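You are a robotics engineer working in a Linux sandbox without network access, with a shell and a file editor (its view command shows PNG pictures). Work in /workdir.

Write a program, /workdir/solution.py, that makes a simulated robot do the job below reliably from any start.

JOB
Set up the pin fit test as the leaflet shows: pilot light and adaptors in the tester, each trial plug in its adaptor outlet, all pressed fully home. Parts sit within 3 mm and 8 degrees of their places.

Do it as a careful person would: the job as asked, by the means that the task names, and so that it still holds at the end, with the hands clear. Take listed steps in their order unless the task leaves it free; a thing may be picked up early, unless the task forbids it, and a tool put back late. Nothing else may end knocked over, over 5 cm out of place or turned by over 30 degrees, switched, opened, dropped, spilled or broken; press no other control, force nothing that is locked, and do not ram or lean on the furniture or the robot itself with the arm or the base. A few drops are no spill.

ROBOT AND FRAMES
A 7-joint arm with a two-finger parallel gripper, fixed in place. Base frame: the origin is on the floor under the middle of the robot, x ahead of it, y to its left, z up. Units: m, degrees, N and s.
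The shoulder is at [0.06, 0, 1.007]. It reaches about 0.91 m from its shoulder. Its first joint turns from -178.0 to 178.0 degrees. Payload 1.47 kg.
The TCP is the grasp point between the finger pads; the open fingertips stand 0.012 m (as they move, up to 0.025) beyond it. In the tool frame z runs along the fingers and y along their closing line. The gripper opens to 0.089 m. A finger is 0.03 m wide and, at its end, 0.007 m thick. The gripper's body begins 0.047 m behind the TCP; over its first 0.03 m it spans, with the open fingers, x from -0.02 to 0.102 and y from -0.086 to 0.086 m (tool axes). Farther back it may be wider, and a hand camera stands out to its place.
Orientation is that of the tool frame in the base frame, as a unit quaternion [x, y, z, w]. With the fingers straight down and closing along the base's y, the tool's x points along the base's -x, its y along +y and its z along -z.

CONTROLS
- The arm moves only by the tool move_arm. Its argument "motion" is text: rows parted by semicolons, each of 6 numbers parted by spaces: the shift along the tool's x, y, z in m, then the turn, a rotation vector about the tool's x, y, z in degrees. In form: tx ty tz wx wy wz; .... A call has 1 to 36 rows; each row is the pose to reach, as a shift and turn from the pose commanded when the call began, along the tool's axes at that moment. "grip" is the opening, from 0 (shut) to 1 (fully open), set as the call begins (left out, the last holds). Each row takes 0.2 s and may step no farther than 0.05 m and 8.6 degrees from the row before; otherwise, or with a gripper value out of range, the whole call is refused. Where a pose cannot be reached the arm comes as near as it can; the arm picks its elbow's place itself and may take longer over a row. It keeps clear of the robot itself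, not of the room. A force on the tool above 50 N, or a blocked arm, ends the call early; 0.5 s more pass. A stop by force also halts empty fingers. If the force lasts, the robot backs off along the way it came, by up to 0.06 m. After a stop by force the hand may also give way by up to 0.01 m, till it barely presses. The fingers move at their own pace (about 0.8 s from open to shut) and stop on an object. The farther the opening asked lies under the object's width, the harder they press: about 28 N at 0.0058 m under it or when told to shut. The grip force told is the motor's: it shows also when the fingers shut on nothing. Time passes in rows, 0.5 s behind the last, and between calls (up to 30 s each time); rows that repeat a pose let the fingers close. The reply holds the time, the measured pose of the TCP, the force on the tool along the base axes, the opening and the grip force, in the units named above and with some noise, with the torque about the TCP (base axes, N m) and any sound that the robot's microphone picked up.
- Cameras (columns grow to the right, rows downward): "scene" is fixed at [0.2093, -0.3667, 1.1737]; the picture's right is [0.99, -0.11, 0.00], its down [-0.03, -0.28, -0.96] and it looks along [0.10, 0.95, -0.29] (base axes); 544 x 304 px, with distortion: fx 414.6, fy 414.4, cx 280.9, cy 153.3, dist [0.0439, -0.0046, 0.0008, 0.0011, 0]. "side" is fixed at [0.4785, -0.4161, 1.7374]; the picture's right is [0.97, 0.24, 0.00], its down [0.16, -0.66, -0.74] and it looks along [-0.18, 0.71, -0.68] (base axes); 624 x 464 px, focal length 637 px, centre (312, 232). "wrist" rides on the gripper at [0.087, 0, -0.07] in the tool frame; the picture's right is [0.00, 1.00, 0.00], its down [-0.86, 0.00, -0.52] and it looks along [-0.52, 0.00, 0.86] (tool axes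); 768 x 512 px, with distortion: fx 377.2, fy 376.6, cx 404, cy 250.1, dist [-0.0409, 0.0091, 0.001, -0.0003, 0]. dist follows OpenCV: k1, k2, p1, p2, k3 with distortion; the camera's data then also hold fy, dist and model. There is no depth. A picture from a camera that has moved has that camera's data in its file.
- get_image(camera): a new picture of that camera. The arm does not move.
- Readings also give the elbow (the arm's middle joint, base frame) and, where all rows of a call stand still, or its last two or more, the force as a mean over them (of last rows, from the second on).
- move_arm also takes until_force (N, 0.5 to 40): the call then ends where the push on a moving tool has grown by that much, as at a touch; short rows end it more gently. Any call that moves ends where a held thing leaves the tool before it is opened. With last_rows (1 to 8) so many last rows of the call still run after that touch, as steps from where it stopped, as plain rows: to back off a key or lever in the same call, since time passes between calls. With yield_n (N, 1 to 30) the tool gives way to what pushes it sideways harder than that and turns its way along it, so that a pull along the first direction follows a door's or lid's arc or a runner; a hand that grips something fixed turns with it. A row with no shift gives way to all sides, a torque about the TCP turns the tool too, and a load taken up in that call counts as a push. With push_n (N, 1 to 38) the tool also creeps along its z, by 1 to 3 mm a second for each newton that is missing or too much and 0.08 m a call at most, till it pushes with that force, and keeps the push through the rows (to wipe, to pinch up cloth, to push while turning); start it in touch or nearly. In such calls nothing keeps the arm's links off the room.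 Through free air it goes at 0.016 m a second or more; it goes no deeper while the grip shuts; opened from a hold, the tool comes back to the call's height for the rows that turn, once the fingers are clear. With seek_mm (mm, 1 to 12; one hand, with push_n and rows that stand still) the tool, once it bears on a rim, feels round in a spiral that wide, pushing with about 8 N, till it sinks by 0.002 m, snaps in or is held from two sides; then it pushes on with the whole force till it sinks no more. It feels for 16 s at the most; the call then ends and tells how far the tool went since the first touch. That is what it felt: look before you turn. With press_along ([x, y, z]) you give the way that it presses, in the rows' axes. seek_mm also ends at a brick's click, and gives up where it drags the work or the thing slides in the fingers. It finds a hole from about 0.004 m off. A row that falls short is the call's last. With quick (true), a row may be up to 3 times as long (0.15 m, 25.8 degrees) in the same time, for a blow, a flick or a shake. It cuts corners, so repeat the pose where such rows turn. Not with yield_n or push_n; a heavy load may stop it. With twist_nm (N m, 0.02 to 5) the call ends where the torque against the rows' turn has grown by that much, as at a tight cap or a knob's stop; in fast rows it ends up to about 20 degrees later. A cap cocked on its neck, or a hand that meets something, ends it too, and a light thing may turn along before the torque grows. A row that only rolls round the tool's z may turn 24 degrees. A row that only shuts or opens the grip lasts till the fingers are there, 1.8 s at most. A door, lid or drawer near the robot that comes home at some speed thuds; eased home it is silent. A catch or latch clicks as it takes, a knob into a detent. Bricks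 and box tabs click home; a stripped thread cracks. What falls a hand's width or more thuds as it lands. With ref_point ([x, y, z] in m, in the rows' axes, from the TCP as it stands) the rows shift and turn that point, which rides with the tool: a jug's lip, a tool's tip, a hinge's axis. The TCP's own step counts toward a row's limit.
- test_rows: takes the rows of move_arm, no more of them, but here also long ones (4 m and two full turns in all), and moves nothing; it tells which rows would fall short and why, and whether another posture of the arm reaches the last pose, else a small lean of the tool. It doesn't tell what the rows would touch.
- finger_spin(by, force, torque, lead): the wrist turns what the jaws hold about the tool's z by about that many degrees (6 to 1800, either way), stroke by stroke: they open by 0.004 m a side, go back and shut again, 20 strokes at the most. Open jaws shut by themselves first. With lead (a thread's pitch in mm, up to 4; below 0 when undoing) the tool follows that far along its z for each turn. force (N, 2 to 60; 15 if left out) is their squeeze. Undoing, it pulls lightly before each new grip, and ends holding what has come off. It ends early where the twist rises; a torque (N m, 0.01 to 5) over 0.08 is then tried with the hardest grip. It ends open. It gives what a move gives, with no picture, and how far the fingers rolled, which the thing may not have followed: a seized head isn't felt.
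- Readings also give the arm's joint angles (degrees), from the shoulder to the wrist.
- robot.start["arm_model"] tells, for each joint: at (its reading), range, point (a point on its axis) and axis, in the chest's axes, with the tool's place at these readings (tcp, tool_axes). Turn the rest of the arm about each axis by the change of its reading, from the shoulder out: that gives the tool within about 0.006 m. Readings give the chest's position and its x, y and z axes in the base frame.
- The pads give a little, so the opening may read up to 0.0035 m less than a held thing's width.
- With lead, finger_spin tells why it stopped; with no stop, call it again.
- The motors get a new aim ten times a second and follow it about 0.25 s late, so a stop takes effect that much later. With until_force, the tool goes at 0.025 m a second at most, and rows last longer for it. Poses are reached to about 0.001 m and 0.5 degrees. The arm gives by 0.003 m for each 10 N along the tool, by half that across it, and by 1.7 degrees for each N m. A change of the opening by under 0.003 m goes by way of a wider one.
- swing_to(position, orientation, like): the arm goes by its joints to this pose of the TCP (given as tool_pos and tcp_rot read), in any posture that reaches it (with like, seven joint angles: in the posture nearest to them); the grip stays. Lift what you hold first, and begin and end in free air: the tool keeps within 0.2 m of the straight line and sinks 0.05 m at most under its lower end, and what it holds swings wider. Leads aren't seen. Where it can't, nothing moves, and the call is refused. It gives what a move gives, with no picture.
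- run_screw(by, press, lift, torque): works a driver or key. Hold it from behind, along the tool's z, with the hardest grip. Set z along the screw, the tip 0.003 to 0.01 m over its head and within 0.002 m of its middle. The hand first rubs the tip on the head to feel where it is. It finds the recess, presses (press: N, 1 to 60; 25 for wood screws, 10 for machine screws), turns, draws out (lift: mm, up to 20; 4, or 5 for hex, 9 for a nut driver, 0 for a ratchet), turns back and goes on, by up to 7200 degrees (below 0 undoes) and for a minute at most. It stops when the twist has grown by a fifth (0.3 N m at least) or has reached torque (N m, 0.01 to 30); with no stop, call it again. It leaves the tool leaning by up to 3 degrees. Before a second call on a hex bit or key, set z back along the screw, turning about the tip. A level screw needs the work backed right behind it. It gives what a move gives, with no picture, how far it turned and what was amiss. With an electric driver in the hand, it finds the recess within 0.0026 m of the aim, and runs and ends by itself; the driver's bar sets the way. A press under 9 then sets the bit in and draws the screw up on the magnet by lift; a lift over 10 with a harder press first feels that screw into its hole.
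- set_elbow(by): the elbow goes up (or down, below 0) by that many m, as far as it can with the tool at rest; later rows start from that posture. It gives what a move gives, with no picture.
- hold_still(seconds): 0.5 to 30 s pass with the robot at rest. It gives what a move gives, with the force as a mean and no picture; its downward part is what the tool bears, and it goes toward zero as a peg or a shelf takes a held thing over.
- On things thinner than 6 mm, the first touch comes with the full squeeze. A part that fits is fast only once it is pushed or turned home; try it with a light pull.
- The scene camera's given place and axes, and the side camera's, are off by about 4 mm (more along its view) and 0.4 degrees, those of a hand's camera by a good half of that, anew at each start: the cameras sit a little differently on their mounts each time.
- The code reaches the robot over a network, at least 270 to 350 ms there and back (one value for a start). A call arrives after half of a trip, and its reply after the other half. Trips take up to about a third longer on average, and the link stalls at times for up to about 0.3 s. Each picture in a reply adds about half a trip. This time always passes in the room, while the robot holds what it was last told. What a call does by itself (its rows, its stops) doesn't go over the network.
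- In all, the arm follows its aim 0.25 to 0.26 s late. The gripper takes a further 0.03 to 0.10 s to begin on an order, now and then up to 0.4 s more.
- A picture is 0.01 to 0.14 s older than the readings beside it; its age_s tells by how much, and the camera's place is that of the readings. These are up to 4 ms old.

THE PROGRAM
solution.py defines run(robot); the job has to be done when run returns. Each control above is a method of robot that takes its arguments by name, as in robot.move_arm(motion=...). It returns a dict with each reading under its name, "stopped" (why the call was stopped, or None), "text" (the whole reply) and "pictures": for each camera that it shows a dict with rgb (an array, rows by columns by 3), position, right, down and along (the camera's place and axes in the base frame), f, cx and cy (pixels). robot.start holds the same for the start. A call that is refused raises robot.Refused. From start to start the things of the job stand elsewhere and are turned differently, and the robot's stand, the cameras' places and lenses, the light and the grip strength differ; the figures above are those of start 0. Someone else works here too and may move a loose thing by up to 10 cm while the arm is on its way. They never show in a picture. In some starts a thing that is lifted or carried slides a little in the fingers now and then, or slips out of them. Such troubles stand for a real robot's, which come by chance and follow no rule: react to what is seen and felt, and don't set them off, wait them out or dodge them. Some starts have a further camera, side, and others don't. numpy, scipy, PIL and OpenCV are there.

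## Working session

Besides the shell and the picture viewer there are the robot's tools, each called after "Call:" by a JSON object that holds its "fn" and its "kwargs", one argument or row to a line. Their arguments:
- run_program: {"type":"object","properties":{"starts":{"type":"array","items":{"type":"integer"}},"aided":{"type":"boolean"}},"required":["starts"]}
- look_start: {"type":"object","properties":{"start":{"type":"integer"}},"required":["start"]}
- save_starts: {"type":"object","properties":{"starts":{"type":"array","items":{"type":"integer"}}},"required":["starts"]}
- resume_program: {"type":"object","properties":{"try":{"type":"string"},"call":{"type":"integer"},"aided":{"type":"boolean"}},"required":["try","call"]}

Start 0 reads:
time: 0.0
tool_pos: [0.1842, 0.3663, 1.091]
tcp_rot: [0.0, 1.0, 0.0, 0.0]
force: [0.1, -0.3, 0.3]
moment: [-0.03, 0.02, 0.02]
finger_gap: 0.0886
grasp_force: 0.1
joint angles: [69.0, -17.6, 1.9, 114.5, 0.6, 83.1, -109.3]
elbow: [0.0427, -0.0334, 1.2987]
chest position: [0.0001, -0.0, 1.007]
chest axes: [[1.0, 0.0004, 0.0], [-0.0004, 1.0, 0.0], [0.0, 0.0, 1.0]]
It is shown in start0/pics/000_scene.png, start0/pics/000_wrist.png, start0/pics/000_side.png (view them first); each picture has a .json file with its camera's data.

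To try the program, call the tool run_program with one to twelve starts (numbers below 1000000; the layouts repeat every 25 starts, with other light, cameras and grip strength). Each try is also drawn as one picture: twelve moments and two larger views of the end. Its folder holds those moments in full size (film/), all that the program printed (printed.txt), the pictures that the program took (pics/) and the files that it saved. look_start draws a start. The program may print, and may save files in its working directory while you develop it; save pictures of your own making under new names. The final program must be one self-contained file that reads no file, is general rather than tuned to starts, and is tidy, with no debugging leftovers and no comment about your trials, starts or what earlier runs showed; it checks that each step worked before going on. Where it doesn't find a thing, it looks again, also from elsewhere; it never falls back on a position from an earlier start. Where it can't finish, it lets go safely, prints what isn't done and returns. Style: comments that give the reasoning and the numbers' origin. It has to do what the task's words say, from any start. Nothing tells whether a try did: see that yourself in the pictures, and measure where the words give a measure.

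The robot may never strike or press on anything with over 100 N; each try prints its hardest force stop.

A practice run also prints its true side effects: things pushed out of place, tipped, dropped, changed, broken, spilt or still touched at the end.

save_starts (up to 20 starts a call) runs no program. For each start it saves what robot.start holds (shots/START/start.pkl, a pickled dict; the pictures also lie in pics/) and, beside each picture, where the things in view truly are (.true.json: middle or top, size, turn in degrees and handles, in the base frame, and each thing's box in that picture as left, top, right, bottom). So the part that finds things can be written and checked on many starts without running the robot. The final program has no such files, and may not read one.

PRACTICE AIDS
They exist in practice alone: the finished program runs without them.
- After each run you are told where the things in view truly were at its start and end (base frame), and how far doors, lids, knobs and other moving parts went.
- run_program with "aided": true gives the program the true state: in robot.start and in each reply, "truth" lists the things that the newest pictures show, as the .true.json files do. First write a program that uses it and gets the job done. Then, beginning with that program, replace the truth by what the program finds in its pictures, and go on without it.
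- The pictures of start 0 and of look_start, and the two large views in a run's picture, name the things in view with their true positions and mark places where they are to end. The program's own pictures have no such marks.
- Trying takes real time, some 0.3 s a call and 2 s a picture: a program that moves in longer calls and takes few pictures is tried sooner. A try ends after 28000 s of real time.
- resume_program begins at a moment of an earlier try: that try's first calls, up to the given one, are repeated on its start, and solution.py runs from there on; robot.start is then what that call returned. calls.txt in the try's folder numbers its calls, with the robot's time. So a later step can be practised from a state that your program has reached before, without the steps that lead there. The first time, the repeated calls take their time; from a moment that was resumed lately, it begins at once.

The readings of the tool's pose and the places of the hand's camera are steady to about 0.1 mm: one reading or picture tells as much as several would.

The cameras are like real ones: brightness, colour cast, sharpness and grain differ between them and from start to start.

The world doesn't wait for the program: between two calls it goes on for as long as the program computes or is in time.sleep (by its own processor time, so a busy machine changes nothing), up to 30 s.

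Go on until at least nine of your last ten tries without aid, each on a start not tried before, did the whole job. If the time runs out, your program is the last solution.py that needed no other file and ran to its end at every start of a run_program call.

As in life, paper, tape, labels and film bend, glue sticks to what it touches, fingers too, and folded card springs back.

```bash
cd /workdir; ls -laR . | head -50; cat start0/pics/*.json; nproc; free -g
```

```text
.:
total 16
drwxr-xr-x  4 agent agent 4096 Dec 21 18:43 .
drwxr-xr-x 22 root  root  4096 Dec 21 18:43 ..
drwxr-xr-x  2 agent agent 4096 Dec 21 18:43 pics
drwxr-xr-x  3 agent agent 4096 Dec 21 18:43 start0

./pics:
total 8
drwxr-xr-x 2 agent agent 4096 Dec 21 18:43 .
drwxr-xr-x 4 agent agent 4096 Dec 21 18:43 ..

./start0:
total 12
drwxr-xr-x 3 agent agent 4096 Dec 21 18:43 .
drwxr-xr-x 4 agent agent 4096 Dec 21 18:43 ..
drwxr-xr-x 2 agent agent 4096 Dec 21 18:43 pics

./start0/pics:
total 1288
drwxr-xr-x 2 agent agent   4096 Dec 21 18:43 .
drwxr-xr-x 3 agent agent   4096 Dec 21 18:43 ..
-rw-r--r-- 1 agent agent    275 Jan  1  1970 000_scene.json
-rw-r--r-- 1 agent agent 243123 Jan  1  1970 000_scene.png
-rw-r--r-- 1 agent agent    198 Jan  1  1970 000_side.json
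-rw-r--r-- 1 agent agent 492128 Jan  1  1970 000_side.png
-rw-r--r-- 1 agent agent    271 Jan  1  1970 000_wrist.json
-rw-r--r-- 1 agent agent 554753 Jan  1  1970 000_wrist.png
{"position": [0.2093, -0.3667, 1.1737], "right": [0.9943, -0.1067, 0.0], "down": [-0.0306, -0.285, -0.958], "along": [0.1022, 0.9526, -0.2867], "f": 414.6, "cx": 280.9, "cy": 153.3, "fy": 414.4, "dist": [0.0439, -0.0046, 0.0008, 0.0011, 0], "model": "radial", "age_s": 0.108}{"position": [0.4785, -0.4161, 1.7374], "right": [0.9702, 0.2423, 0.0], "down": [0.1642, -0.6575, -0.7354], "along": [-0.1782, 0.7134, -0.6777], "f": 637.4, "cx": 312.0, "cy": 232.0, "age_s": 0.107}{"position": [0.0962, 0.3653, 1.1609], "right": [-0.0007, 1.0, 0.0003], "down": [0.8557, 0.0005, 0.5175], "along": [0.5175, 0.0006, -0.8557], "f": 377.2, "cx": 404.0, "cy": 250.1, "fy": 376.6, "dist": [-0.0409, 0.0091, 0.001, -0.0003, 0], "model": "radial", "age_s": 0.1}2
               total        used        free      shared  buff/cache   available
Mem:               3           0           3           0           0           3
Swap:              0           0           0
```

View /workdir/start0/pics/000_scene.png

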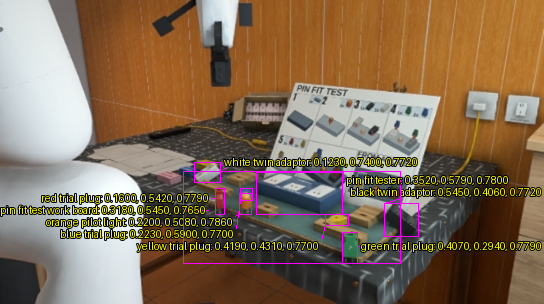

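View /workdir/start0/pics/000_wrist.png

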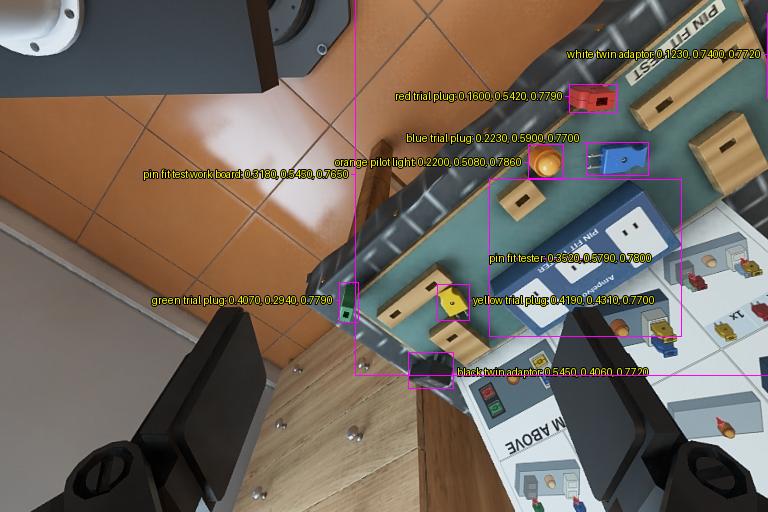

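View /workdir/start0/pics/000_side.png

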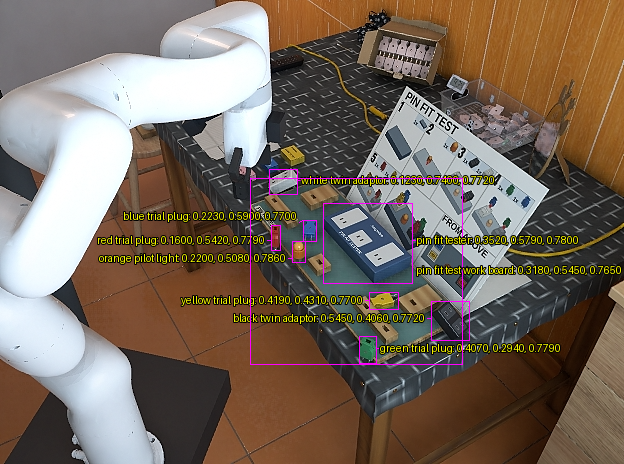

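Call:
{"fn": "save_starts", "kwargs": {
  "starts": [0,1,2,3,4,5,6,7,8,9,10,11,12,13,14,15,16,17,18,19]
}}

```text
shots/0: start.pkl, pics/000_scene.true.json, pics/000_wrist.true.json, pics/000_side.true.json
shots/1: start.pkl, pics/000_scene.true.json, pics/000_wrist.true.json, pics/000_side.true.json
shots/2: start.pkl, pics/000_scene.true.json, pics/000_wrist.true.json, pics/000_side.true.json
shots/3: start.pkl, pics/000_scene.true.json, pics/000_wrist.true.json, pics/000_side.true.json
shots/4: start.pkl, pics/000_scene.true.json, pics/000_wrist.true.json, pics/000_side.true.json
shots/5: start.pkl, pics/000_scene.true.json, pics/000_wrist.true.json, pics/000_side.true.json
shots/6: start.pkl, pics/000_scene.true.json, pics/000_wrist.true.json, pics/000_side.true.json
shots/7: start.pkl, pics/000_scene.true.json, pics/000_wrist.true.json, pics/000_side.true.json
shots/8: start.pkl, pics/000_scene.true.json, pics/000_wrist.true.json, pics/000_side.true.json
shots/9: start.pkl, pics/000_scene.true.json, pics/000_wrist.true.json, pics/000_side.true.json
shots/10: start.pkl, pics/000_scene.true.json, pics/000_wrist.true.json, pics/000_side.true.json
shots/11: start.pkl, pics/000_scene.true.json, pics/000_wrist.true.json, pics/000_side.true.json
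shots/12: start.pkl, pics/000_scene.true.json, pics/000_wrist.true.json, pics/000_side.true.json
shots/13: start.pkl, pics/000_scene.true.json, pics/000_wrist.true.json, pics/000_side.true.json
shots/14: start.pkl, pics/000_scene.true.json, pics/000_wrist.true.json, pics/000_side.true.json
shots/15: start.pkl, pics/000_scene.true.json, pics/000_wrist.true.json, pics/000_side.true.json
shots/16: start.pkl, pics/000_scene.true.json, pics/000_wrist.true.json, pics/000_side.true.json
shots/17: start.pkl, pics/000_scene.true.json, pics/000_wrist.true.json, pics/000_side.true.json
shots/18: start.pkl, pics/000_scene.true.json, pics/000_wrist.true.json, pics/000_side.true.json
shots/19: start.pkl, pics/000_scene.true.json, pics/000_wrist.true.json, pics/000_side.true.json
```

```bash
cd /workdir; ls -R shots | head -40; for f in shots/0/pics/*.true.json; do echo $f; cat $f; echo; done; python3 -c "
import pickle
d=pickle.load(open('shots/0/start.pkl','rb'))
for k,v in d.items():
    if k!='pictures': print(k, v)
for k,v in d['pictures'].items(): print(k,{a:(b if a!='rgb' else b.shape) for a,b in v.items()})
"; python3 -V; pip list 2>/dev/null
```

```text
shots:
0
1
10
11
12
13
14
15
16
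17
18
19
2
3
4
5
6
7
8
9

shots/0:
pics
start.pkl

shots/0/pics:
000_scene.json
000_scene.png
000_scene.true.json
000_side.json
000_side.png
000_side.true.json
000_wrist.json
000_wrist.png
000_wrist.true.json

shots/1:
pics
start.pkl
shots/0/pics/000_scene.true.json
{"time_s": 0.0, "things": [{"name": "orange pilot light", "centre": [0.22, 0.508, 0.786], "size": [0.028, 0.028, 0.049], "yaw": -49.0, "tilt": 0, "foot_top_z": [0.762, 0.811], "box": [239, 193, 251, 214]}, {"name": "white twin adaptor", "centre": [0.123, 0.74, 0.772], "size": [0.036, 0.066, 0.042], "yaw": 104.0, "tilt": 30, "foot_top_z": [0.737, 0.807], "box": [194, 162, 220, 182]}, {"name": "black twin adaptor", "centre": [0.545, 0.406, 0.772], "size": [0.036, 0.066, 0.042], "yaw": -121.0, "tilt": 32, "foot_top_z": [0.737, 0.808], "box": [384, 203, 418, 236]}, {"name": "blue trial plug", "centre": [0.223, 0.59, 0.77], "size": [0.028, 0.016, 0.058], "yaw": -172.0, "tilt": 90, "foot_top_z": [0.762, 0.778], "box": [240, 188, 252, 200]}, {"name": "green trial plug", "centre": [0.407, 0.294, 0.779], "size": [0.028, 0.016, 0.058], "yaw": -16.0, "tilt": 0, "foot_top_z": [0.75, 0.808], "box": [342, 232, 357, 263]}, {"name": "yellow trial plug", "centre": [0.419, 0.431, 0.77], "size": [0.028, 0.016, 0.058], "yaw": -58.0, "tilt": 90, "foot_top_z": [0.762, 0.778], "box": [325, 214, 348, 225]}, {"name": "red trial plug", "centre": [0.16, 0.542, 0.779], "size": [0.028, 0.016, 0.058], "yaw": -83.0, "tilt": 0, "foot_top_z": [0.75, 0.808], "box": [215, 188, 224, 214]}, {"name": "pin fit test work board", "centre": [0.318, 0.545, 0.765], "size": [0.52, 0.21, 0.03], "yaw": -45.0, "tilt": 0, "foot_top_z": [0.75, 0.78], "box": [183, 171, 400, 263]}, {"name": "pin fit tester", "centre": [0.352, 0.579, 0.78], "size": [0.2, 0.096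, 0.036], "yaw": -45.0, "tilt": 0, "foot_top_z": [0.762, 0.798], "box": [256, 172, 342, 214]}]}
shots/0/pics/000_side.true.json
{"time_s": 0.0, "things": [{"name": "orange pilot light", "centre": [0.22, 0.508, 0.786], "size": [0.028, 0.028, 0.049], "yaw": -49.0, "tilt": 0, "foot_top_z": [0.762, 0.811], "box": [292, 241, 305, 262]}, {"name": "white twin adaptor", "centre": [0.123, 0.74, 0.772], "size": [0.036, 0.066, 0.042], "yaw": 104.0, "tilt": 30, "foot_top_z": [0.737, 0.807], "box": [269, 169, 297, 194]}, {"name": "black twin adaptor", "centre": [0.545, 0.406, 0.772], "size": [0.036, 0.066, 0.042], "yaw": -121.0, "tilt": 32, "foot_top_z": [0.737, 0.808], "box": [431, 301, 469, 340]}, {"name": "blue trial plug", "centre": [0.223, 0.59, 0.77], "size": [0.028, 0.016, 0.058], "yaw": -172.0, "tilt": 90, "foot_top_z": [0.762, 0.778], "box": [303, 220, 316, 241]}, {"name": "green trial plug", "centre": [0.407, 0.294, 0.779], "size": [0.028, 0.016, 0.058], "yaw": -16.0, "tilt": 0, "foot_top_z": [0.75, 0.808], "box": [359, 336, 376, 363]}, {"name": "yellow trial plug", "centre": [0.419, 0.431, 0.77], "size": [0.028, 0.016, 0.058], "yaw": -58.0, "tilt": 90, "foot_top_z": [0.762, 0.778], "box": [369, 292, 398, 309]}, {"name": "red trial plug", "centre": [0.16, 0.542, 0.779], "size": [0.028, 0.016, 0.058], "yaw": -83.0, "tilt": 0, "foot_top_z": [0.75, 0.808], "box": [271, 225, 280, 250]}, {"name": "pin fit test work board", "centre": [0.318, 0.545, 0.765], "size": [0.52, 0.21, 0.03], "yaw": -45.0, "tilt": 0, "foot_top_z": [0.75, 0.78], "box": [250, 178, 462, 364]}, {"name": "pin fit tester", "centre": [0.352, 0.579, 0.78], "size": [0.2, 0.096, 0.036], "yaw": -45.0, "tilt": 0, "foot_top_z": [0.762, 0.798], "box": [323, 203, 412, 283]}]}
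shots/0/pics/000_wrist.true.json
{"time_s": 0.0, "things": [{"name": "orange pilot light", "centre": [0.22, 0.508, 0.786], "size": [0.028, 0.028, 0.049], "yaw": -49.0, "tilt": 0, "foot_top_z": [0.762, 0.811], "box": [528, 144, 563, 178]}, {"name": "white twin adaptor", "centre": [0.123, 0.74, 0.772], "size": [0.036, 0.066, 0.042], "yaw": 104.0, "tilt": 30, "foot_top_z": [0.737, 0.807], "box": [767, 13, 811, 98]}, {"name": "black twin adaptor", "centre": [0.545, 0.406, 0.772], "size": [0.036, 0.066, 0.042], "yaw": -121.0, "tilt": 32, "foot_top_z": [0.737, 0.808], "box": [408, 352, 453, 388]}, {"name": "blue trial plug", "centre": [0.223, 0.59, 0.77], "size": [0.028, 0.016, 0.058], "yaw": -172.0, "tilt": 90, "foot_top_z": [0.762, 0.778], "box": [586, 142, 648, 175]}, {"name": "green trial plug", "centre": [0.407, 0.294, 0.779], "size": [0.028, 0.016, 0.058], "yaw": -16.0, "tilt": 0, "foot_top_z": [0.75, 0.808], "box": [339, 282, 358, 322]}, {"name": "yellow trial plug", "centre": [0.419, 0.431, 0.77], "size": [0.028, 0.016, 0.058], "yaw": -58.0, "tilt": 90, "foot_top_z": [0.762, 0.778], "box": [437, 284, 469, 320]}, {"name": "red trial plug", "centre": [0.16, 0.542, 0.779], "size": [0.028, 0.016, 0.058], "yaw": -83.0, "tilt": 0, "foot_top_z": [0.75, 0.808], "box": [569, 84, 617, 112]}, {"name": "pin fit test work board", "centre": [0.318, 0.545, 0.765], "size": [0.52, 0.21, 0.03], "yaw": -45.0, "tilt": 0, "foot_top_z": [0.75, 0.78], "box": [355, -25, 802, 375]}, {"name": "pin fit tester", "centre": [0.352, 0.579, 0.78], "size": [0.2, 0.096, 0.036], "yaw": -45.0, "tilt": 0, "foot_top_z": [0.762, 0.798], "box": [489, 179, 681, 336]}]}
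stopped None
text time: 0.0
tool_pos: [0.1842, 0.3663, 1.091]
tcp_rot: [0.0, 1.0, 0.0, 0.0]
force: [0.1, -0.3, 0.3]
moment: [-0.03, 0.02, 0.02]
finger_gap: 0.0886
grasp_force: 0.1
joint angles: [69.0, -17.6, 1.9, 114.5, 0.6, 83.1, -109.3]
elbow: [0.0427, -0.0334, 1.2987]
chest position: [0.0001, -0.0, 1.007]
chest axes: [[1.0, 0.0004, 0.0], [-0.0004, 1.0, 0.0], [0.0, 0.0, 1.0]]
time 0.0
tool_pos [0.1842, 0.3663, 1.091]
tcp_rot [0.0, 1.0, 0.0, 0.0]
force [0.1, -0.3, 0.3]
moment [-0.03, 0.02, 0.02]
finger_gap 0.0886
grasp_force 0.1
joint angles [69.0, -17.6, 1.9, 114.5, 0.6, 83.1, -109.3]
elbow [0.0427, -0.0334, 1.2987]
chest position [0.0001, -0.0, 1.007]
chest axes [[1.0, 0.0004, 0.0], [-0.0004, 1.0, 0.0], [0.0, 0.0, 1.0]]
arm_model {'at': [68.95, -17.6, 1.9, 114.53, 0.57, 83.08, -109.32], 'range': [[-175.0, 175.0], [-116.0, 118.0], [-175.0, 175.0], [-3.0, 181.0], [-175.0, 175.0], [-95.0, 178.0], [-175.0, 175.0]], 'point': [[0.06, 0.0, 0.0], [0.06, 0.0, 0.0], [0.0282, -0.0827, 0.2793], [0.0445, -0.0354, 0.2952], [0.1593, 0.2946, 0.3307], [0.1593, 0.2946, 0.3307], [0.1844, 0.3663, 0.2337]], 'axis': [[0.0, 0.0, 1.0], [-0.9333, 0.3591, 0.0], [-0.1086, -0.2822, 0.9532], [-0.9441, 0.3294, -0.01], [0.3282, 0.9369, -0.1208], [-0.9438, 0.3306, -0.0002], [0.0, -0.0003, -1.0]], 'slides': [False, False, False, False, False, False, False], 'tcp': [0.1844, 0.3662, 0.0839], 'tool_axes': [[-1.0, -0.0003, 0.0], [-0.0003, 1.0, -0.0003], [0.0, -0.0003, -1.0]]}
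scene {'position': array([ 0.2093, -0.3667,  1.1737]), 'right': array([ 0.9943, -0.1067,  0.    ]), 'down': array([-0.0306, -0.285 , -0.958 ]), 'along': array([ 0.1022,  0.9526, -0.2867]), 'f': 414.6, 'cx': 280.9, 'cy': 153.3, 'fy': 414.4, 'dist': array([ 0.0439, -0.0046,  0.0008,  0.0011,  0.    ]), 'model': 'radial', 'age_s': 0.108, 'rgb': (304, 544, 3)}
wrist {'position': array([0.0962, 0.3653, 1.1609]), 'right': array([-7.e-04,  1.e+00,  3.e-04]), 'down': array([8.557e-01, 5.000e-04, 5.175e-01]), 'along': array([ 5.175e-01,  6.000e-04, -8.557e-01]), 'f': 377.2, 'cx': 404.0, 'cy': 250.1, 'fy': 376.6, 'dist': array([-0.0409,  0.0091,  0.001 , -0.0003,  0.    ]), 'model': 'radial', 'age_s': 0.1, 'rgb': (512, 768, 3)}
side {'position': array([ 0.4785, -0.4161,  1.7374]), 'right': array([0.9702, 0.2423, 0.    ]), 'down': array([ 0.1642, -0.6575, -0.7354]), 'along': array([-0.1782,  0.7134, -0.6777]), 'f': 637.4, 'cx': 312.0, 'cy': 232.0, 'age_s': 0.107, 'rgb': (464, 624, 3)}
Python 3.13.15
```

Call:
{"fn": "save_starts", "kwargs": {
  "starts": [20,21,22,23,24,25,26,27,28,29]
}}

```text
shots/20: start.pkl, pics/000_scene.true.json, pics/000_wrist.true.json, pics/000_side.true.json
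shots/21: start.pkl, pics/000_scene.true.json, pics/000_wrist.true.json, pics/000_side.true.json
shots/22: start.pkl, pics/000_scene.true.json, pics/000_wrist.true.json, pics/000_side.true.json
shots/23: start.pkl, pics/000_scene.true.json, pics/000_wrist.true.json, pics/000_side.true.json
shots/24: start.pkl, pics/000_scene.true.json, pics/000_wrist.true.json, pics/000_side.true.json
shots/25: start.pkl, pics/000_scene.true.json, pics/000_wrist.true.json, pics/000_side.true.json
shots/26: start.pkl, pics/000_scene.true.json, pics/000_wrist.true.json, pics/000_side.true.json
shots/27: start.pkl, pics/000_scene.true.json, pics/000_wrist.true.json, pics/000_side.true.json
shots/28: start.pkl, pics/000_scene.true.json, pics/000_wrist.true.json, pics/000_side.true.json
shots/29: start.pkl, pics/000_scene.true.json, pics/000_wrist.true.json, pics/000_side.true.json
```

```bash
cd /workdir; cat > /tmp/a.py <<'E'
import json,glob,pickle,numpy as np
for s in range(30):
    d=pickle.load(open(f'shots/{s}/start.pkl','rb'))
    T={}
    for f in glob.glob(f'shots/{s}/pics/*.true.json'):
        for t in json.load(open(f))['things']: T[t['name']]=t
    print(s,d['tool_pos'],d['tcp_rot'],list(d['pictures']),d['chest position'],d['joint angles'])
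    b=T['pin fit test work board']; a=np.radians(b['yaw']);R=np.array([[np.cos(a),np.sin(a)],[-np.sin(a),np.cos(a)]])
    print('    board',b['centre'],b['yaw'],b['size'])
    for n,t in sorted(T.items()):
        if t is b: continue
        p=R@(np.array(t['centre'][:2])-b['centre'][:2])
        print('    %-22s %7.3f %7.3f %7.3f yaw %5d tilt %3d'%(n,p[0],p[1],t['centre'][2]-b['foot_top_z'][0],(t['yaw']-b['yaw']+180)%360-180,t['tilt']),t['size'])
E
python3 /tmp/a.py; python3 -c "
import cv2,scipy,numpy;print(cv2.__version__,scipy.__version__,numpy.__version__)"; which gcc g++ cc; python3 -c "import torch"; python3 -c "import matplotlib"; python3 -c "import sklearn"; python3 -c "import numba"
```

```text
0 [0.1842, 0.3663, 1.091] [0.0, 1.0, 0.0, 0.0] ['scene', 'wrist', 'side'] [0.0001, -0.0, 1.007] [69.0, -17.6, 1.9, 114.5, 0.6, 83.1, -109.3]
    board [0.318, 0.545, 0.765] -45.0 [0.52, 0.21, 0.03]
    black twin adaptor       0.259   0.062   0.022 yaw   -76 tilt  32 [0.036, 0.066, 0.042]
    blue trial plug         -0.099  -0.035   0.020 yaw  -127 tilt  90 [0.028, 0.016, 0.058]
    green trial plug         0.240  -0.115   0.029 yaw    29 tilt   0 [0.028, 0.016, 0.058]
    orange pilot light      -0.043  -0.095   0.036 yaw    -4 tilt   0 [0.028, 0.028, 0.049]
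    pin fit tester           0.000   0.048   0.030 yaw     0 tilt   0 [0.2, 0.096, 0.036]
    red trial plug          -0.110  -0.114   0.029 yaw   -38 tilt   0 [0.028, 0.016, 0.058]
    white twin adaptor      -0.276  -0.000   0.022 yaw   149 tilt  30 [0.036, 0.066, 0.042]
    yellow trial plug        0.152  -0.009   0.020 yaw   -13 tilt  90 [0.028, 0.016, 0.058]
1 [0.1599, 0.3299, 1.0456] [0.0, 1.0, 0.0, 0.0] ['scene', 'wrist', 'side'] [0.0001, 0.0, 1.0072] [74.0, -26.2, -0.7, 129.1, -0.3, 77.1, -106.6]
4.12.0 1.16.1 2.3.5Traceback (most recent call last):
  File "/tmp/a.py", line 8, in <module>
    b=T['pin fit test work board']; a=np.radians(b['yaw']);R=np.array([[np.cos(a),np.sin(a)],[-np.sin(a),np.cos(a)]])
      ~^^^^^^^^^^^^^^^^^^^^^^^^^^^
KeyError: 'pin fit test work board'
which: no gcc in (/usr/local/sbin:/usr/local/bin:/usr/sbin:/usr/bin:/sbin:/bin)
which: no g++ in (/usr/local/sbin:/usr/local/bin:/usr/sbin:/usr/bin:/sbin:/bin)
which: no cc in (/usr/local/sbin:/usr/local/bin:/usr/sbin:/usr/bin:/sbin:/bin)
Traceback (most recent call last):
  File "<string>", line 1, in <module>
    import torch
ModuleNotFoundError: No module named 'torch'
Traceback (most recent call last):
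  File "<string>", line 1, in <module>
    import matplotlib
ModuleNotFoundError: No module named 'matplotlib'
Traceback (most recent call last):
  File "<string>", line 1, in <module>
    import sklearn
ModuleNotFoundError: No module named 'sklearn'
Traceback (most recent call last):
  File "<string>", line 1, in <module>
    import numba
ModuleNotFoundError: No module named 'numba'
```

```bash
cd /workdir; cat > /tmp/a.py <<'E'
import json,glob,pickle,numpy as np
for s in range(30):
    d=pickle.load(open(f'shots/{s}/start.pkl','rb'))
    T={}
    for f in glob.glob(f'shots/{s}/pics/*.true.json'):
        for t in json.load(open(f))['things']: T[t['name']]=t
    print(s,d['tool_pos'],d['tcp_rot'],list(d['pictures']),d['chest position'][2])
    b=[t for n,t in T.items() if 'board' in n][0]; a=np.radians(b['yaw']);R=np.array([[np.cos(a),np.sin(a)],[-np.sin(a),np.cos(a)]])
    print('    ',b['name'],b['centre'],b['yaw'],b['size'])
    if s>=25: continue
    for n,t in sorted(T.items()):
        if t is b: continue
        p=R@(np.array(t['centre'][:2])-b['centre'][:2])
        print('    %-20s %6.3f %6.3f %6.3f y%5d t%3d'%(n,p[0],p[1],t['centre'][2]-b['foot_top_z'][0],(t['yaw']-b['yaw']+180)%360-180,t['tilt']),*[int(x*1000) for x in t['size']])
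E
python3 /tmp/a.py
```

```text
0 [0.1842, 0.3663, 1.091] [0.0, 1.0, 0.0, 0.0] ['scene', 'wrist', 'side'] 1.007
     pin fit test work board [0.318, 0.545, 0.765] -45.0 [0.52, 0.21, 0.03]
    black twin adaptor    0.259  0.062  0.022 y  -76 t 32 36 66 42
    blue trial plug      -0.099 -0.035  0.020 y -127 t 90 28 16 58
    green trial plug      0.240 -0.115  0.029 y   29 t  0 28 16 58
    orange pilot light   -0.043 -0.095  0.036 y   -4 t  0 28 28 49
    pin fit tester        0.000  0.048  0.030 y    0 t  0 200 96 36
    red trial plug       -0.110 -0.114  0.029 y  -38 t  0 28 16 58
    white twin adaptor   -0.276 -0.000  0.022 y  149 t 30 36 66 42
    yellow trial plug     0.152 -0.009  0.020 y  -13 t 90 28 16 58
1 [0.1599, 0.3299, 1.0456] [0.0, 1.0, 0.0, 0.0] ['scene', 'wrist', 'side'] 1.0072Traceback (most recent call last):
  File "/tmp/a.py", line 8, in <module>
    b=[t for n,t in T.items() if 'board' in n][0]; a=np.radians(b['yaw']);R=np.array([[np.cos(a),np.sin(a)],[-np.sin(a),np.cos(a)]])
      ~~~~~~~~~~~~~~~~~~~~~~~~~~~~~~~~~~~~~~~~^^^
IndexError: list index out of range
```

```bash
cd /workdir; cat > /tmp/a.py <<'E'
import json,glob,pickle,numpy as np
for s in range(30):
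    d=pickle.load(open(f'shots/{s}/start.pkl','rb'))
    T={}
    for f in glob.glob(f'shots/{s}/pics/*.true.json'):
        for t in json.load(open(f))['things']: T[t['name']]=t
    print(s,d['tool_pos'],d['tcp_rot'],list(d['pictures']),d['chest position'][2])
    b=[t for n,t in T.items() if 'tester' in n][0]; a=np.radians(b['yaw']);R=np.array([[np.cos(a),np.sin(a)],[-np.sin(a),np.cos(a)]])
    print('    ',b['name'],b['centre'],b['yaw'],b['size'])
    if s>=25: continue
    for n,t in sorted(T.items()):
        if t is b: continue
        p=R@(np.array(t['centre'][:2])-b['centre'][:2])
        print('    %-20s %6.3f %6.3f %6.3f y%5d t%3d'%(n,p[0],p[1],t['centre'][2]-b['foot_top_z'][0],(t['yaw']-b['yaw']+180)%360-180,t['tilt']),*[int(x*1000) for x in t['size']])
E
python3 /tmp/a.py
```

```text
0 [0.1842, 0.3663, 1.091] [0.0, 1.0, 0.0, 0.0] ['scene', 'wrist', 'side'] 1.007
     pin fit tester [0.352, 0.579, 0.78] -45.0 [0.2, 0.096, 0.036]
    black twin adaptor    0.259  0.014  0.010 y  -76 t 32 36 66 42
    blue trial plug      -0.099 -0.083  0.008 y -127 t 90 28 16 58
    green trial plug      0.240 -0.163  0.017 y   29 t  0 28 16 58
    orange pilot light   -0.043 -0.144  0.024 y   -4 t  0 28 28 49
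    pin fit test work board -0.000 -0.048  0.003 y    0 t  0 520 210 30
    red trial plug       -0.110 -0.162  0.017 y  -38 t  0 28 16 58
    white twin adaptor   -0.276 -0.048  0.010 y  149 t 30 36 66 42
    yellow trial plug     0.152 -0.057  0.008 y  -13 t 90 28 16 58
1 [0.1599, 0.3299, 1.0456] [0.0, 1.0, 0.0, 0.0] ['scene', 'wrist', 'side'] 1.0072Traceback (most recent call last):
  File "/tmp/a.py", line 8, in <module>
    b=[t for n,t in T.items() if 'tester' in n][0]; a=np.radians(b['yaw']);R=np.array([[np.cos(a),np.sin(a)],[-np.sin(a),np.cos(a)]])
      ~~~~~~~~~~~~~~~~~~~~~~~~~~~~~~~~~~~~~~~~~^^^
IndexError: list index out of range
```

```bash
cd /workdir; ls -la shots/1/pics; cat shots/1/pics/*.true.json; for i in $(seq 0 29); do echo $i $(cat shots/$i/pics/*.true.json | wc -c); done
```

```text
total 1312
drwxr-xr-x 2 agent agent   4096 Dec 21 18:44 .
drwxr-xr-x 3 agent agent   4096 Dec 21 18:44 ..
-rw-r--r-- 1 agent agent    275 Jan  1  1970 000_scene.json
-rw-r--r-- 1 agent agent 257984 Jan  1  1970 000_scene.png
-rw-r--r-- 1 agent agent   3145 Jan  1  1970 000_scene.true.json
-rw-r--r-- 1 agent agent    196 Jan  1  1970 000_side.json
-rw-r--r-- 1 agent agent 480523 Jan  1  1970 000_side.png
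-rw-r--r-- 1 agent agent   3145 Jan  1  1970 000_side.true.json
-rw-r--r-- 1 agent agent    267 Jan  1  1970 000_wrist.json
-rw-r--r-- 1 agent agent 567223 Jan  1  1970 000_wrist.png
-rw-r--r-- 1 agent agent   3114 Jan  1  1970 000_wrist.true.json
{"time_s": 0.0, "things": [{"name": "orange pilot light", "centre": [0.742, 0.008, 0.764], "size": [0.028, 0.028, 0.049], "yaw": 92.0, "tilt": 90, "foot_top_z": [0.747, 0.78], "box": [395, 253, 423, 269]}, {"name": "white twin adaptor", "centre": [0.454, 0.226, 0.777], "size": [0.036, 0.066, 0.042], "yaw": 121.0, "tilt": 21, "foot_top_z": [0.744, 0.81], "box": [241, 179, 274, 208]}, {"name": "black twin adaptor", "centre": [0.7, 0.14, 0.785], "size": [0.036, 0.066, 0.042], "yaw": -89.0, "tilt": 5, "foot_top_z": [0.76, 0.809], "box": [355, 200, 390, 224]}, {"name": "blue trial plug", "centre": [0.329, 0.427, 0.779], "size": [0.028, 0.016, 0.058], "yaw": 138.0, "tilt": 0, "foot_top_z": [0.75, 0.808], "box": [212, 149, 223, 171]}, {"name": "green trial plug", "centre": [0.493, 0.122, 0.764], "size": [0.028, 0.016, 0.058], "yaw": -55.0, "tilt": 90, "foot_top_z": [0.75, 0.778], "box": [262, 215, 283, 235]}, {"name": "yellow trial plug", "centre": [0.556, 0.149, 0.77], "size": [0.028, 0.016, 0.058], "yaw": 148.0, "tilt": 90, "foot_top_z": [0.762, 0.778], "box": [294, 206, 315, 225]}, {"name": "red trial plug", "centre": [0.466, 0.462, 0.77], "size": [0.028, 0.016, 0.058], "yaw": 131.0, "tilt": 98, "foot_top_z": [0.758, 0.782], "box": [258, 154, 278, 161]}, {"name": "pink plug pack", "centre": [0.256, 0.454, 0.759], "size": [0.062, 0.036, 0.019], "yaw": -45.0, "tilt": 0, "foot_top_z": [0.75, 0.769], "box": [183, 156, 206, 171]}, {"name": "white sample box left front ear", "centre": [0.153, 0.525, 0.751], "handles": [[0.174, 0.516, 0.751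]], "moves": "turns", "axis": [-0.71, -0.71, 0.0], "pivot": [0.133, 0.543, 0.751], "now": -0.0, "shut_open": [90.0, 0.0], "box": [155, 152, 175, 160]}, {"name": "blue fuse pack", "centre": [0.305, 0.504, 0.759], "size": [0.05, 0.03, 0.018], "yaw": -45.0, "tilt": 0, "foot_top_z": [0.75, 0.768], "box": [205, 151, 224, 162]}, {"name": "white sample box inner wall", "centre": [0.252, 0.557, 0.751], "handles": [[0.261, 0.548, 0.751]], "moves": "turns", "axis": [-0.71, -0.71, 0.0], "pivot": [0.237, 0.572, 0.751], "now": 0.0, "shut_open": [90.0, 0.0], "box": [177, 144, 221, 159]}, {"name": "white sample box wall top", "centre": [0.234, 0.574, 0.751], "moves": "turns", "axis": [-0.71, -0.71, 0.0], "pivot": [0.232, 0.577, 0.751], "now": -0.0, "shut_open": [90.0, 0.0], "box": [175, 144, 214, 157]}, {"name": "white sample box left side", "centre": [0.092, 0.585, 0.751], "moves": "turns", "axis": [-0.71, 0.71, 0.0], "pivot": [0.107, 0.6, 0.751], "now": -0.0, "shut_open": [90.0, 0.0], "box": [136, 142, 166, 156]}, {"name": "white sample box front wall", "centre": [0.217, 0.592, 0.751], "moves": "turns", "axis": [-0.71, -0.71, 0.0], "pivot": [0.201, 0.607, 0.751], "now": -0.0, "shut_open": [90.0, 0.0], "box": [167, 140, 215, 157]}, {"name": "yellow clip pack", "centre": [0.355, 0.553, 0.759], "size": [0.055, 0.04, 0.019], "yaw": -45.0, "tilt": 0, "foot_top_z": [0.75, 0.769], "box": [222, 143, 244, 157]}, {"name": "white sample box", "centre": [0.158, 0.651, 0.751], "size": [0.143, 0.123, 0.003], "yaw": 45.0, "tilt": 0, "foot_top_z": [0.75, 0.753], "box": [147, 132, 206, 153]}]}{"time_s": 0.0, "things": [{"name": "orange pilot light", "centre": [0.742, 0.008, 0.764], "size": [0.028, 0.028, 0.049], "yaw": 92.0, "tilt": 90, "foot_top_z": [0.747, 0.78], "box": [386, 373, 413, 392]}, {"name":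 "white twin adaptor", "centre": [0.454, 0.226, 0.777], "size": [0.036, 0.066, 0.042], "yaw": 121.0, "tilt": 21, "foot_top_z": [0.744, 0.81], "box": [282, 233, 317, 261]}, {"name": "black twin adaptor", "centre": [0.7, 0.14, 0.785], "size": [0.036, 0.066, 0.042], "yaw": -89.0, "tilt": 5, "foot_top_z": [0.76, 0.809], "box": [381, 296, 419, 325]}, {"name": "blue trial plug", "centre": [0.329, 0.427, 0.779], "size": [0.028, 0.016, 0.058], "yaw": 138.0, "tilt": 0, "foot_top_z": [0.75, 0.808], "box": [280, 164, 291, 188]}, {"name": "green trial plug", "centre": [0.493, 0.122, 0.764], "size": [0.028, 0.016, 0.058], "yaw": -55.0, "tilt": 90, "foot_top_z": [0.75, 0.778], "box": [289, 279, 303, 307]}, {"name": "yellow trial plug", "centre": [0.556, 0.149, 0.77], "size": [0.028, 0.016, 0.058], "yaw": 148.0, "tilt": 90, "foot_top_z": [0.762, 0.778], "box": [318, 280, 347, 301]}, {"name": "red trial plug", "centre": [0.466, 0.462, 0.77], "size": [0.028, 0.016, 0.058], "yaw": 131.0, "tilt": 98, "foot_top_z": [0.758, 0.782], "box": [332, 179, 358, 192]}, {"name": "pink plug pack", "centre": [0.256, 0.454, 0.759], "size": [0.062, 0.036, 0.019], "yaw": -45.0, "tilt": 0, "foot_top_z": [0.75, 0.769], "box": [253, 157, 275, 181]}, {"name": "white sample box left front ear", "centre": [0.153, 0.525, 0.751], "handles": [[0.174, 0.516, 0.751]], "moves": "turns", "axis": [-0.71, -0.71, 0.0], "pivot": [0.133, 0.543, 0.751], "now": -0.0, "shut_open": [90.0, 0.0], "box": [229, 138, 250, 153]}, {"name": "blue fuse pack", "centre": [0.305, 0.504, 0.759], "size": [0.05, 0.03, 0.018], "yaw": -45.0, "tilt": 0, "foot_top_z": [0.75, 0.768], "box": [281, 153, 299, 172]}, {"name": "white sample box inner wall", "centre": [0.252, 0.557, 0.751], "handles": [[0.261, 0.548, 0.751]], "moves": "turns", "axis":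 [-0.71, -0.71, 0.0], "pivot": [0.237, 0.572, 0.751], "now": 0.0, "shut_open": [90.0, 0.0], "box": [252, 137, 306, 159]}, {"name": "white sample box wall top", "centre": [0.234, 0.574, 0.751], "moves": "turns", "axis": [-0.71, -0.71, 0.0], "pivot": [0.232, 0.577, 0.751], "now": -0.0, "shut_open": [90.0, 0.0], "box": [251, 135, 302, 149]}, {"name": "white sample box left side", "centre": [0.092, 0.585, 0.751], "moves": "turns", "axis": [-0.71, 0.71, 0.0], "pivot": [0.107, 0.6, 0.751], "now": -0.0, "shut_open": [90.0, 0.0], "box": [216, 114, 244, 142]}, {"name": "white sample box front wall", "centre": [0.217, 0.592, 0.751], "moves": "turns", "axis": [-0.71, -0.71, 0.0], "pivot": [0.201, 0.607, 0.751], "now": -0.0, "shut_open": [90.0, 0.0], "box": [245, 126, 302, 149]}, {"name": "yellow clip pack", "centre": [0.355, 0.553, 0.759], "size": [0.055, 0.04, 0.019], "yaw": -45.0, "tilt": 0, "foot_top_z": [0.75, 0.769], "box": [305, 145, 328, 167]}, {"name": "white sample box", "centre": [0.158, 0.651, 0.751], "size": [0.143, 0.123, 0.003], "yaw": 45.0, "tilt": 0, "foot_top_z": [0.75, 0.753], "box": [231, 102, 295, 139]}]}{"time_s": 0.0, "things": [{"name": "orange pilot light", "centre": [0.742, 0.008, 0.764], "size": [0.028, 0.028, 0.049], "yaw": 92.0, "tilt": 90, "foot_top_z": [0.747, 0.78]}, {"name": "white twin adaptor", "centre": [0.454, 0.226, 0.777], "size": [0.036, 0.066, 0.042], "yaw": 121.0, "tilt": 21, "foot_top_z": [0.744, 0.81], "box": [296, 341, 349, 401]}, {"name": "black twin adaptor", "centre": [0.7, 0.14, 0.785], "size": [0.036, 0.066, 0.042], "yaw": -89.0, "tilt": 5, "foot_top_z": [0.76, 0.809], "box": [271, 456, 303, 499]}, {"name": "blue trial plug", "centre": [0.329, 0.427, 0.779], "size": [0.028, 0.016, 0.058], "yaw": 138.0, "tilt": 0, "foot_top_z": [0.75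, 0.808], "box": [476, 271, 510, 317]}, {"name": "green trial plug", "centre": [0.493, 0.122, 0.764], "size": [0.028, 0.016, 0.058], "yaw": -55.0, "tilt": 90, "foot_top_z": [0.75, 0.778], "box": [263, 361, 275, 380]}, {"name": "yellow trial plug", "centre": [0.556, 0.149, 0.77], "size": [0.028, 0.016, 0.058], "yaw": 148.0, "tilt": 90, "foot_top_z": [0.762, 0.778], "box": [262, 401, 304, 427]}, {"name": "red trial plug", "centre": [0.466, 0.462, 0.77], "size": [0.028, 0.016, 0.058], "yaw": 131.0, "tilt": 98, "foot_top_z": [0.758, 0.782], "box": [488, 355, 524, 386]}, {"name": "pink plug pack", "centre": [0.256, 0.454, 0.759], "size": [0.062, 0.036, 0.019], "yaw": -45.0, "tilt": 0, "foot_top_z": [0.75, 0.769], "box": [487, 191, 558, 256]}, {"name": "white sample box left front ear", "centre": [0.153, 0.525, 0.751], "handles": [[0.174, 0.516, 0.751]], "moves": "turns", "axis": [-0.71, -0.71, 0.0], "pivot": [0.133, 0.543, 0.751], "now": -0.0, "shut_open": [90.0, 0.0], "box": [577, 88, 645, 159]}, {"name": "blue fuse pack", "centre": [0.305, 0.504, 0.759], "size": [0.05, 0.03, 0.018], "yaw": -45.0, "tilt": 0, "foot_top_z": [0.75, 0.768], "box": [530, 239, 586, 288]}, {"name": "white sample box inner wall", "centre": [0.252, 0.557, 0.751], "handles": [[0.261, 0.548, 0.751]], "moves": "turns", "axis": [-0.71, -0.71, 0.0], "pivot": [0.237, 0.572, 0.751], "now": 0.0, "shut_open": [90.0, 0.0], "box": [565, 161, 661, 265]}, {"name": "white sample box wall top", "centre": [0.234, 0.574, 0.751], "moves": "turns", "axis": [-0.71, -0.71, 0.0], "pivot": [0.232, 0.577, 0.751], "now": -0.0, "shut_open": [90.0, 0.0], "box": [598, 157, 666, 245]}, {"name": "white sample box left side", "centre": [0.092, 0.585, 0.751], "moves": "turns", "axis": [-0.71, 0.71, 0.0], "pivot": [0.107, 0.6, 0.751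], "now": -0.0, "shut_open": [90.0, 0.0], "box": [620, -23, 772, 124]}, {"name": "white sample box front wall", "centre": [0.217, 0.592, 0.751], "moves": "turns", "axis": [-0.71, -0.71, 0.0], "pivot": [0.201, 0.607, 0.751], "now": -0.0, "shut_open": [90.0, 0.0], "box": [601, 122, 704, 244]}, {"name": "yellow clip pack", "centre": [0.355, 0.553, 0.759], "size": [0.055, 0.04, 0.019], "yaw": -45.0, "tilt": 0, "foot_top_z": [0.75, 0.769], "box": [559, 271, 621, 320]}, {"name": "white sample box", "centre": [0.158, 0.651, 0.751], "size": [0.143, 0.123, 0.003], "yaw": 45.0, "tilt": 0, "foot_top_z": [0.75, 0.753], "box": [639, 16, 812, 220]}]}0 4881
1 9404
2 5380
3 4885
4 3813
5 4777
6 3837
7 5816
8 3766
9 4868
10 4788
11 3816
12 5364
13 5331
14 5425
15 5402
16 4880
17 4755
18 5415
19 4751
20 3824
21 6429
22 5368
23 4884
24 4878
25 4768
26 4833
27 3787
28 6160
29 3668
```

Call:
{"fn": "look_start", "kwargs": {
  "start": 1
}}

```text
time: 0.0
tool_pos: [0.1599, 0.3299, 1.0456]
tcp_rot: [0.0, 1.0, 0.0, 0.0]
force: [-0.2, -0.5, 0.2]
moment: [-0.02, 0.03, -0.02]
finger_gap: 0.0887
grasp_force: 0.1
joint angles: [74.0, -26.2, -0.7, 129.1, -0.3, 77.1, -106.6]
elbow: [0.0387, -0.081, 1.292]
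chest position: [0.0001, 0.0, 1.0072]
chest axes: [[1.0, 0.0004, 0.0], [-0.0004, 1.0, 0.0], [0.0, 0.0, 1.0]]
pictures: runs/003_start1/pics/000_scene.png, runs/003_start1/pics/000_wrist.png, runs/003_start1/pics/000_side.png
```

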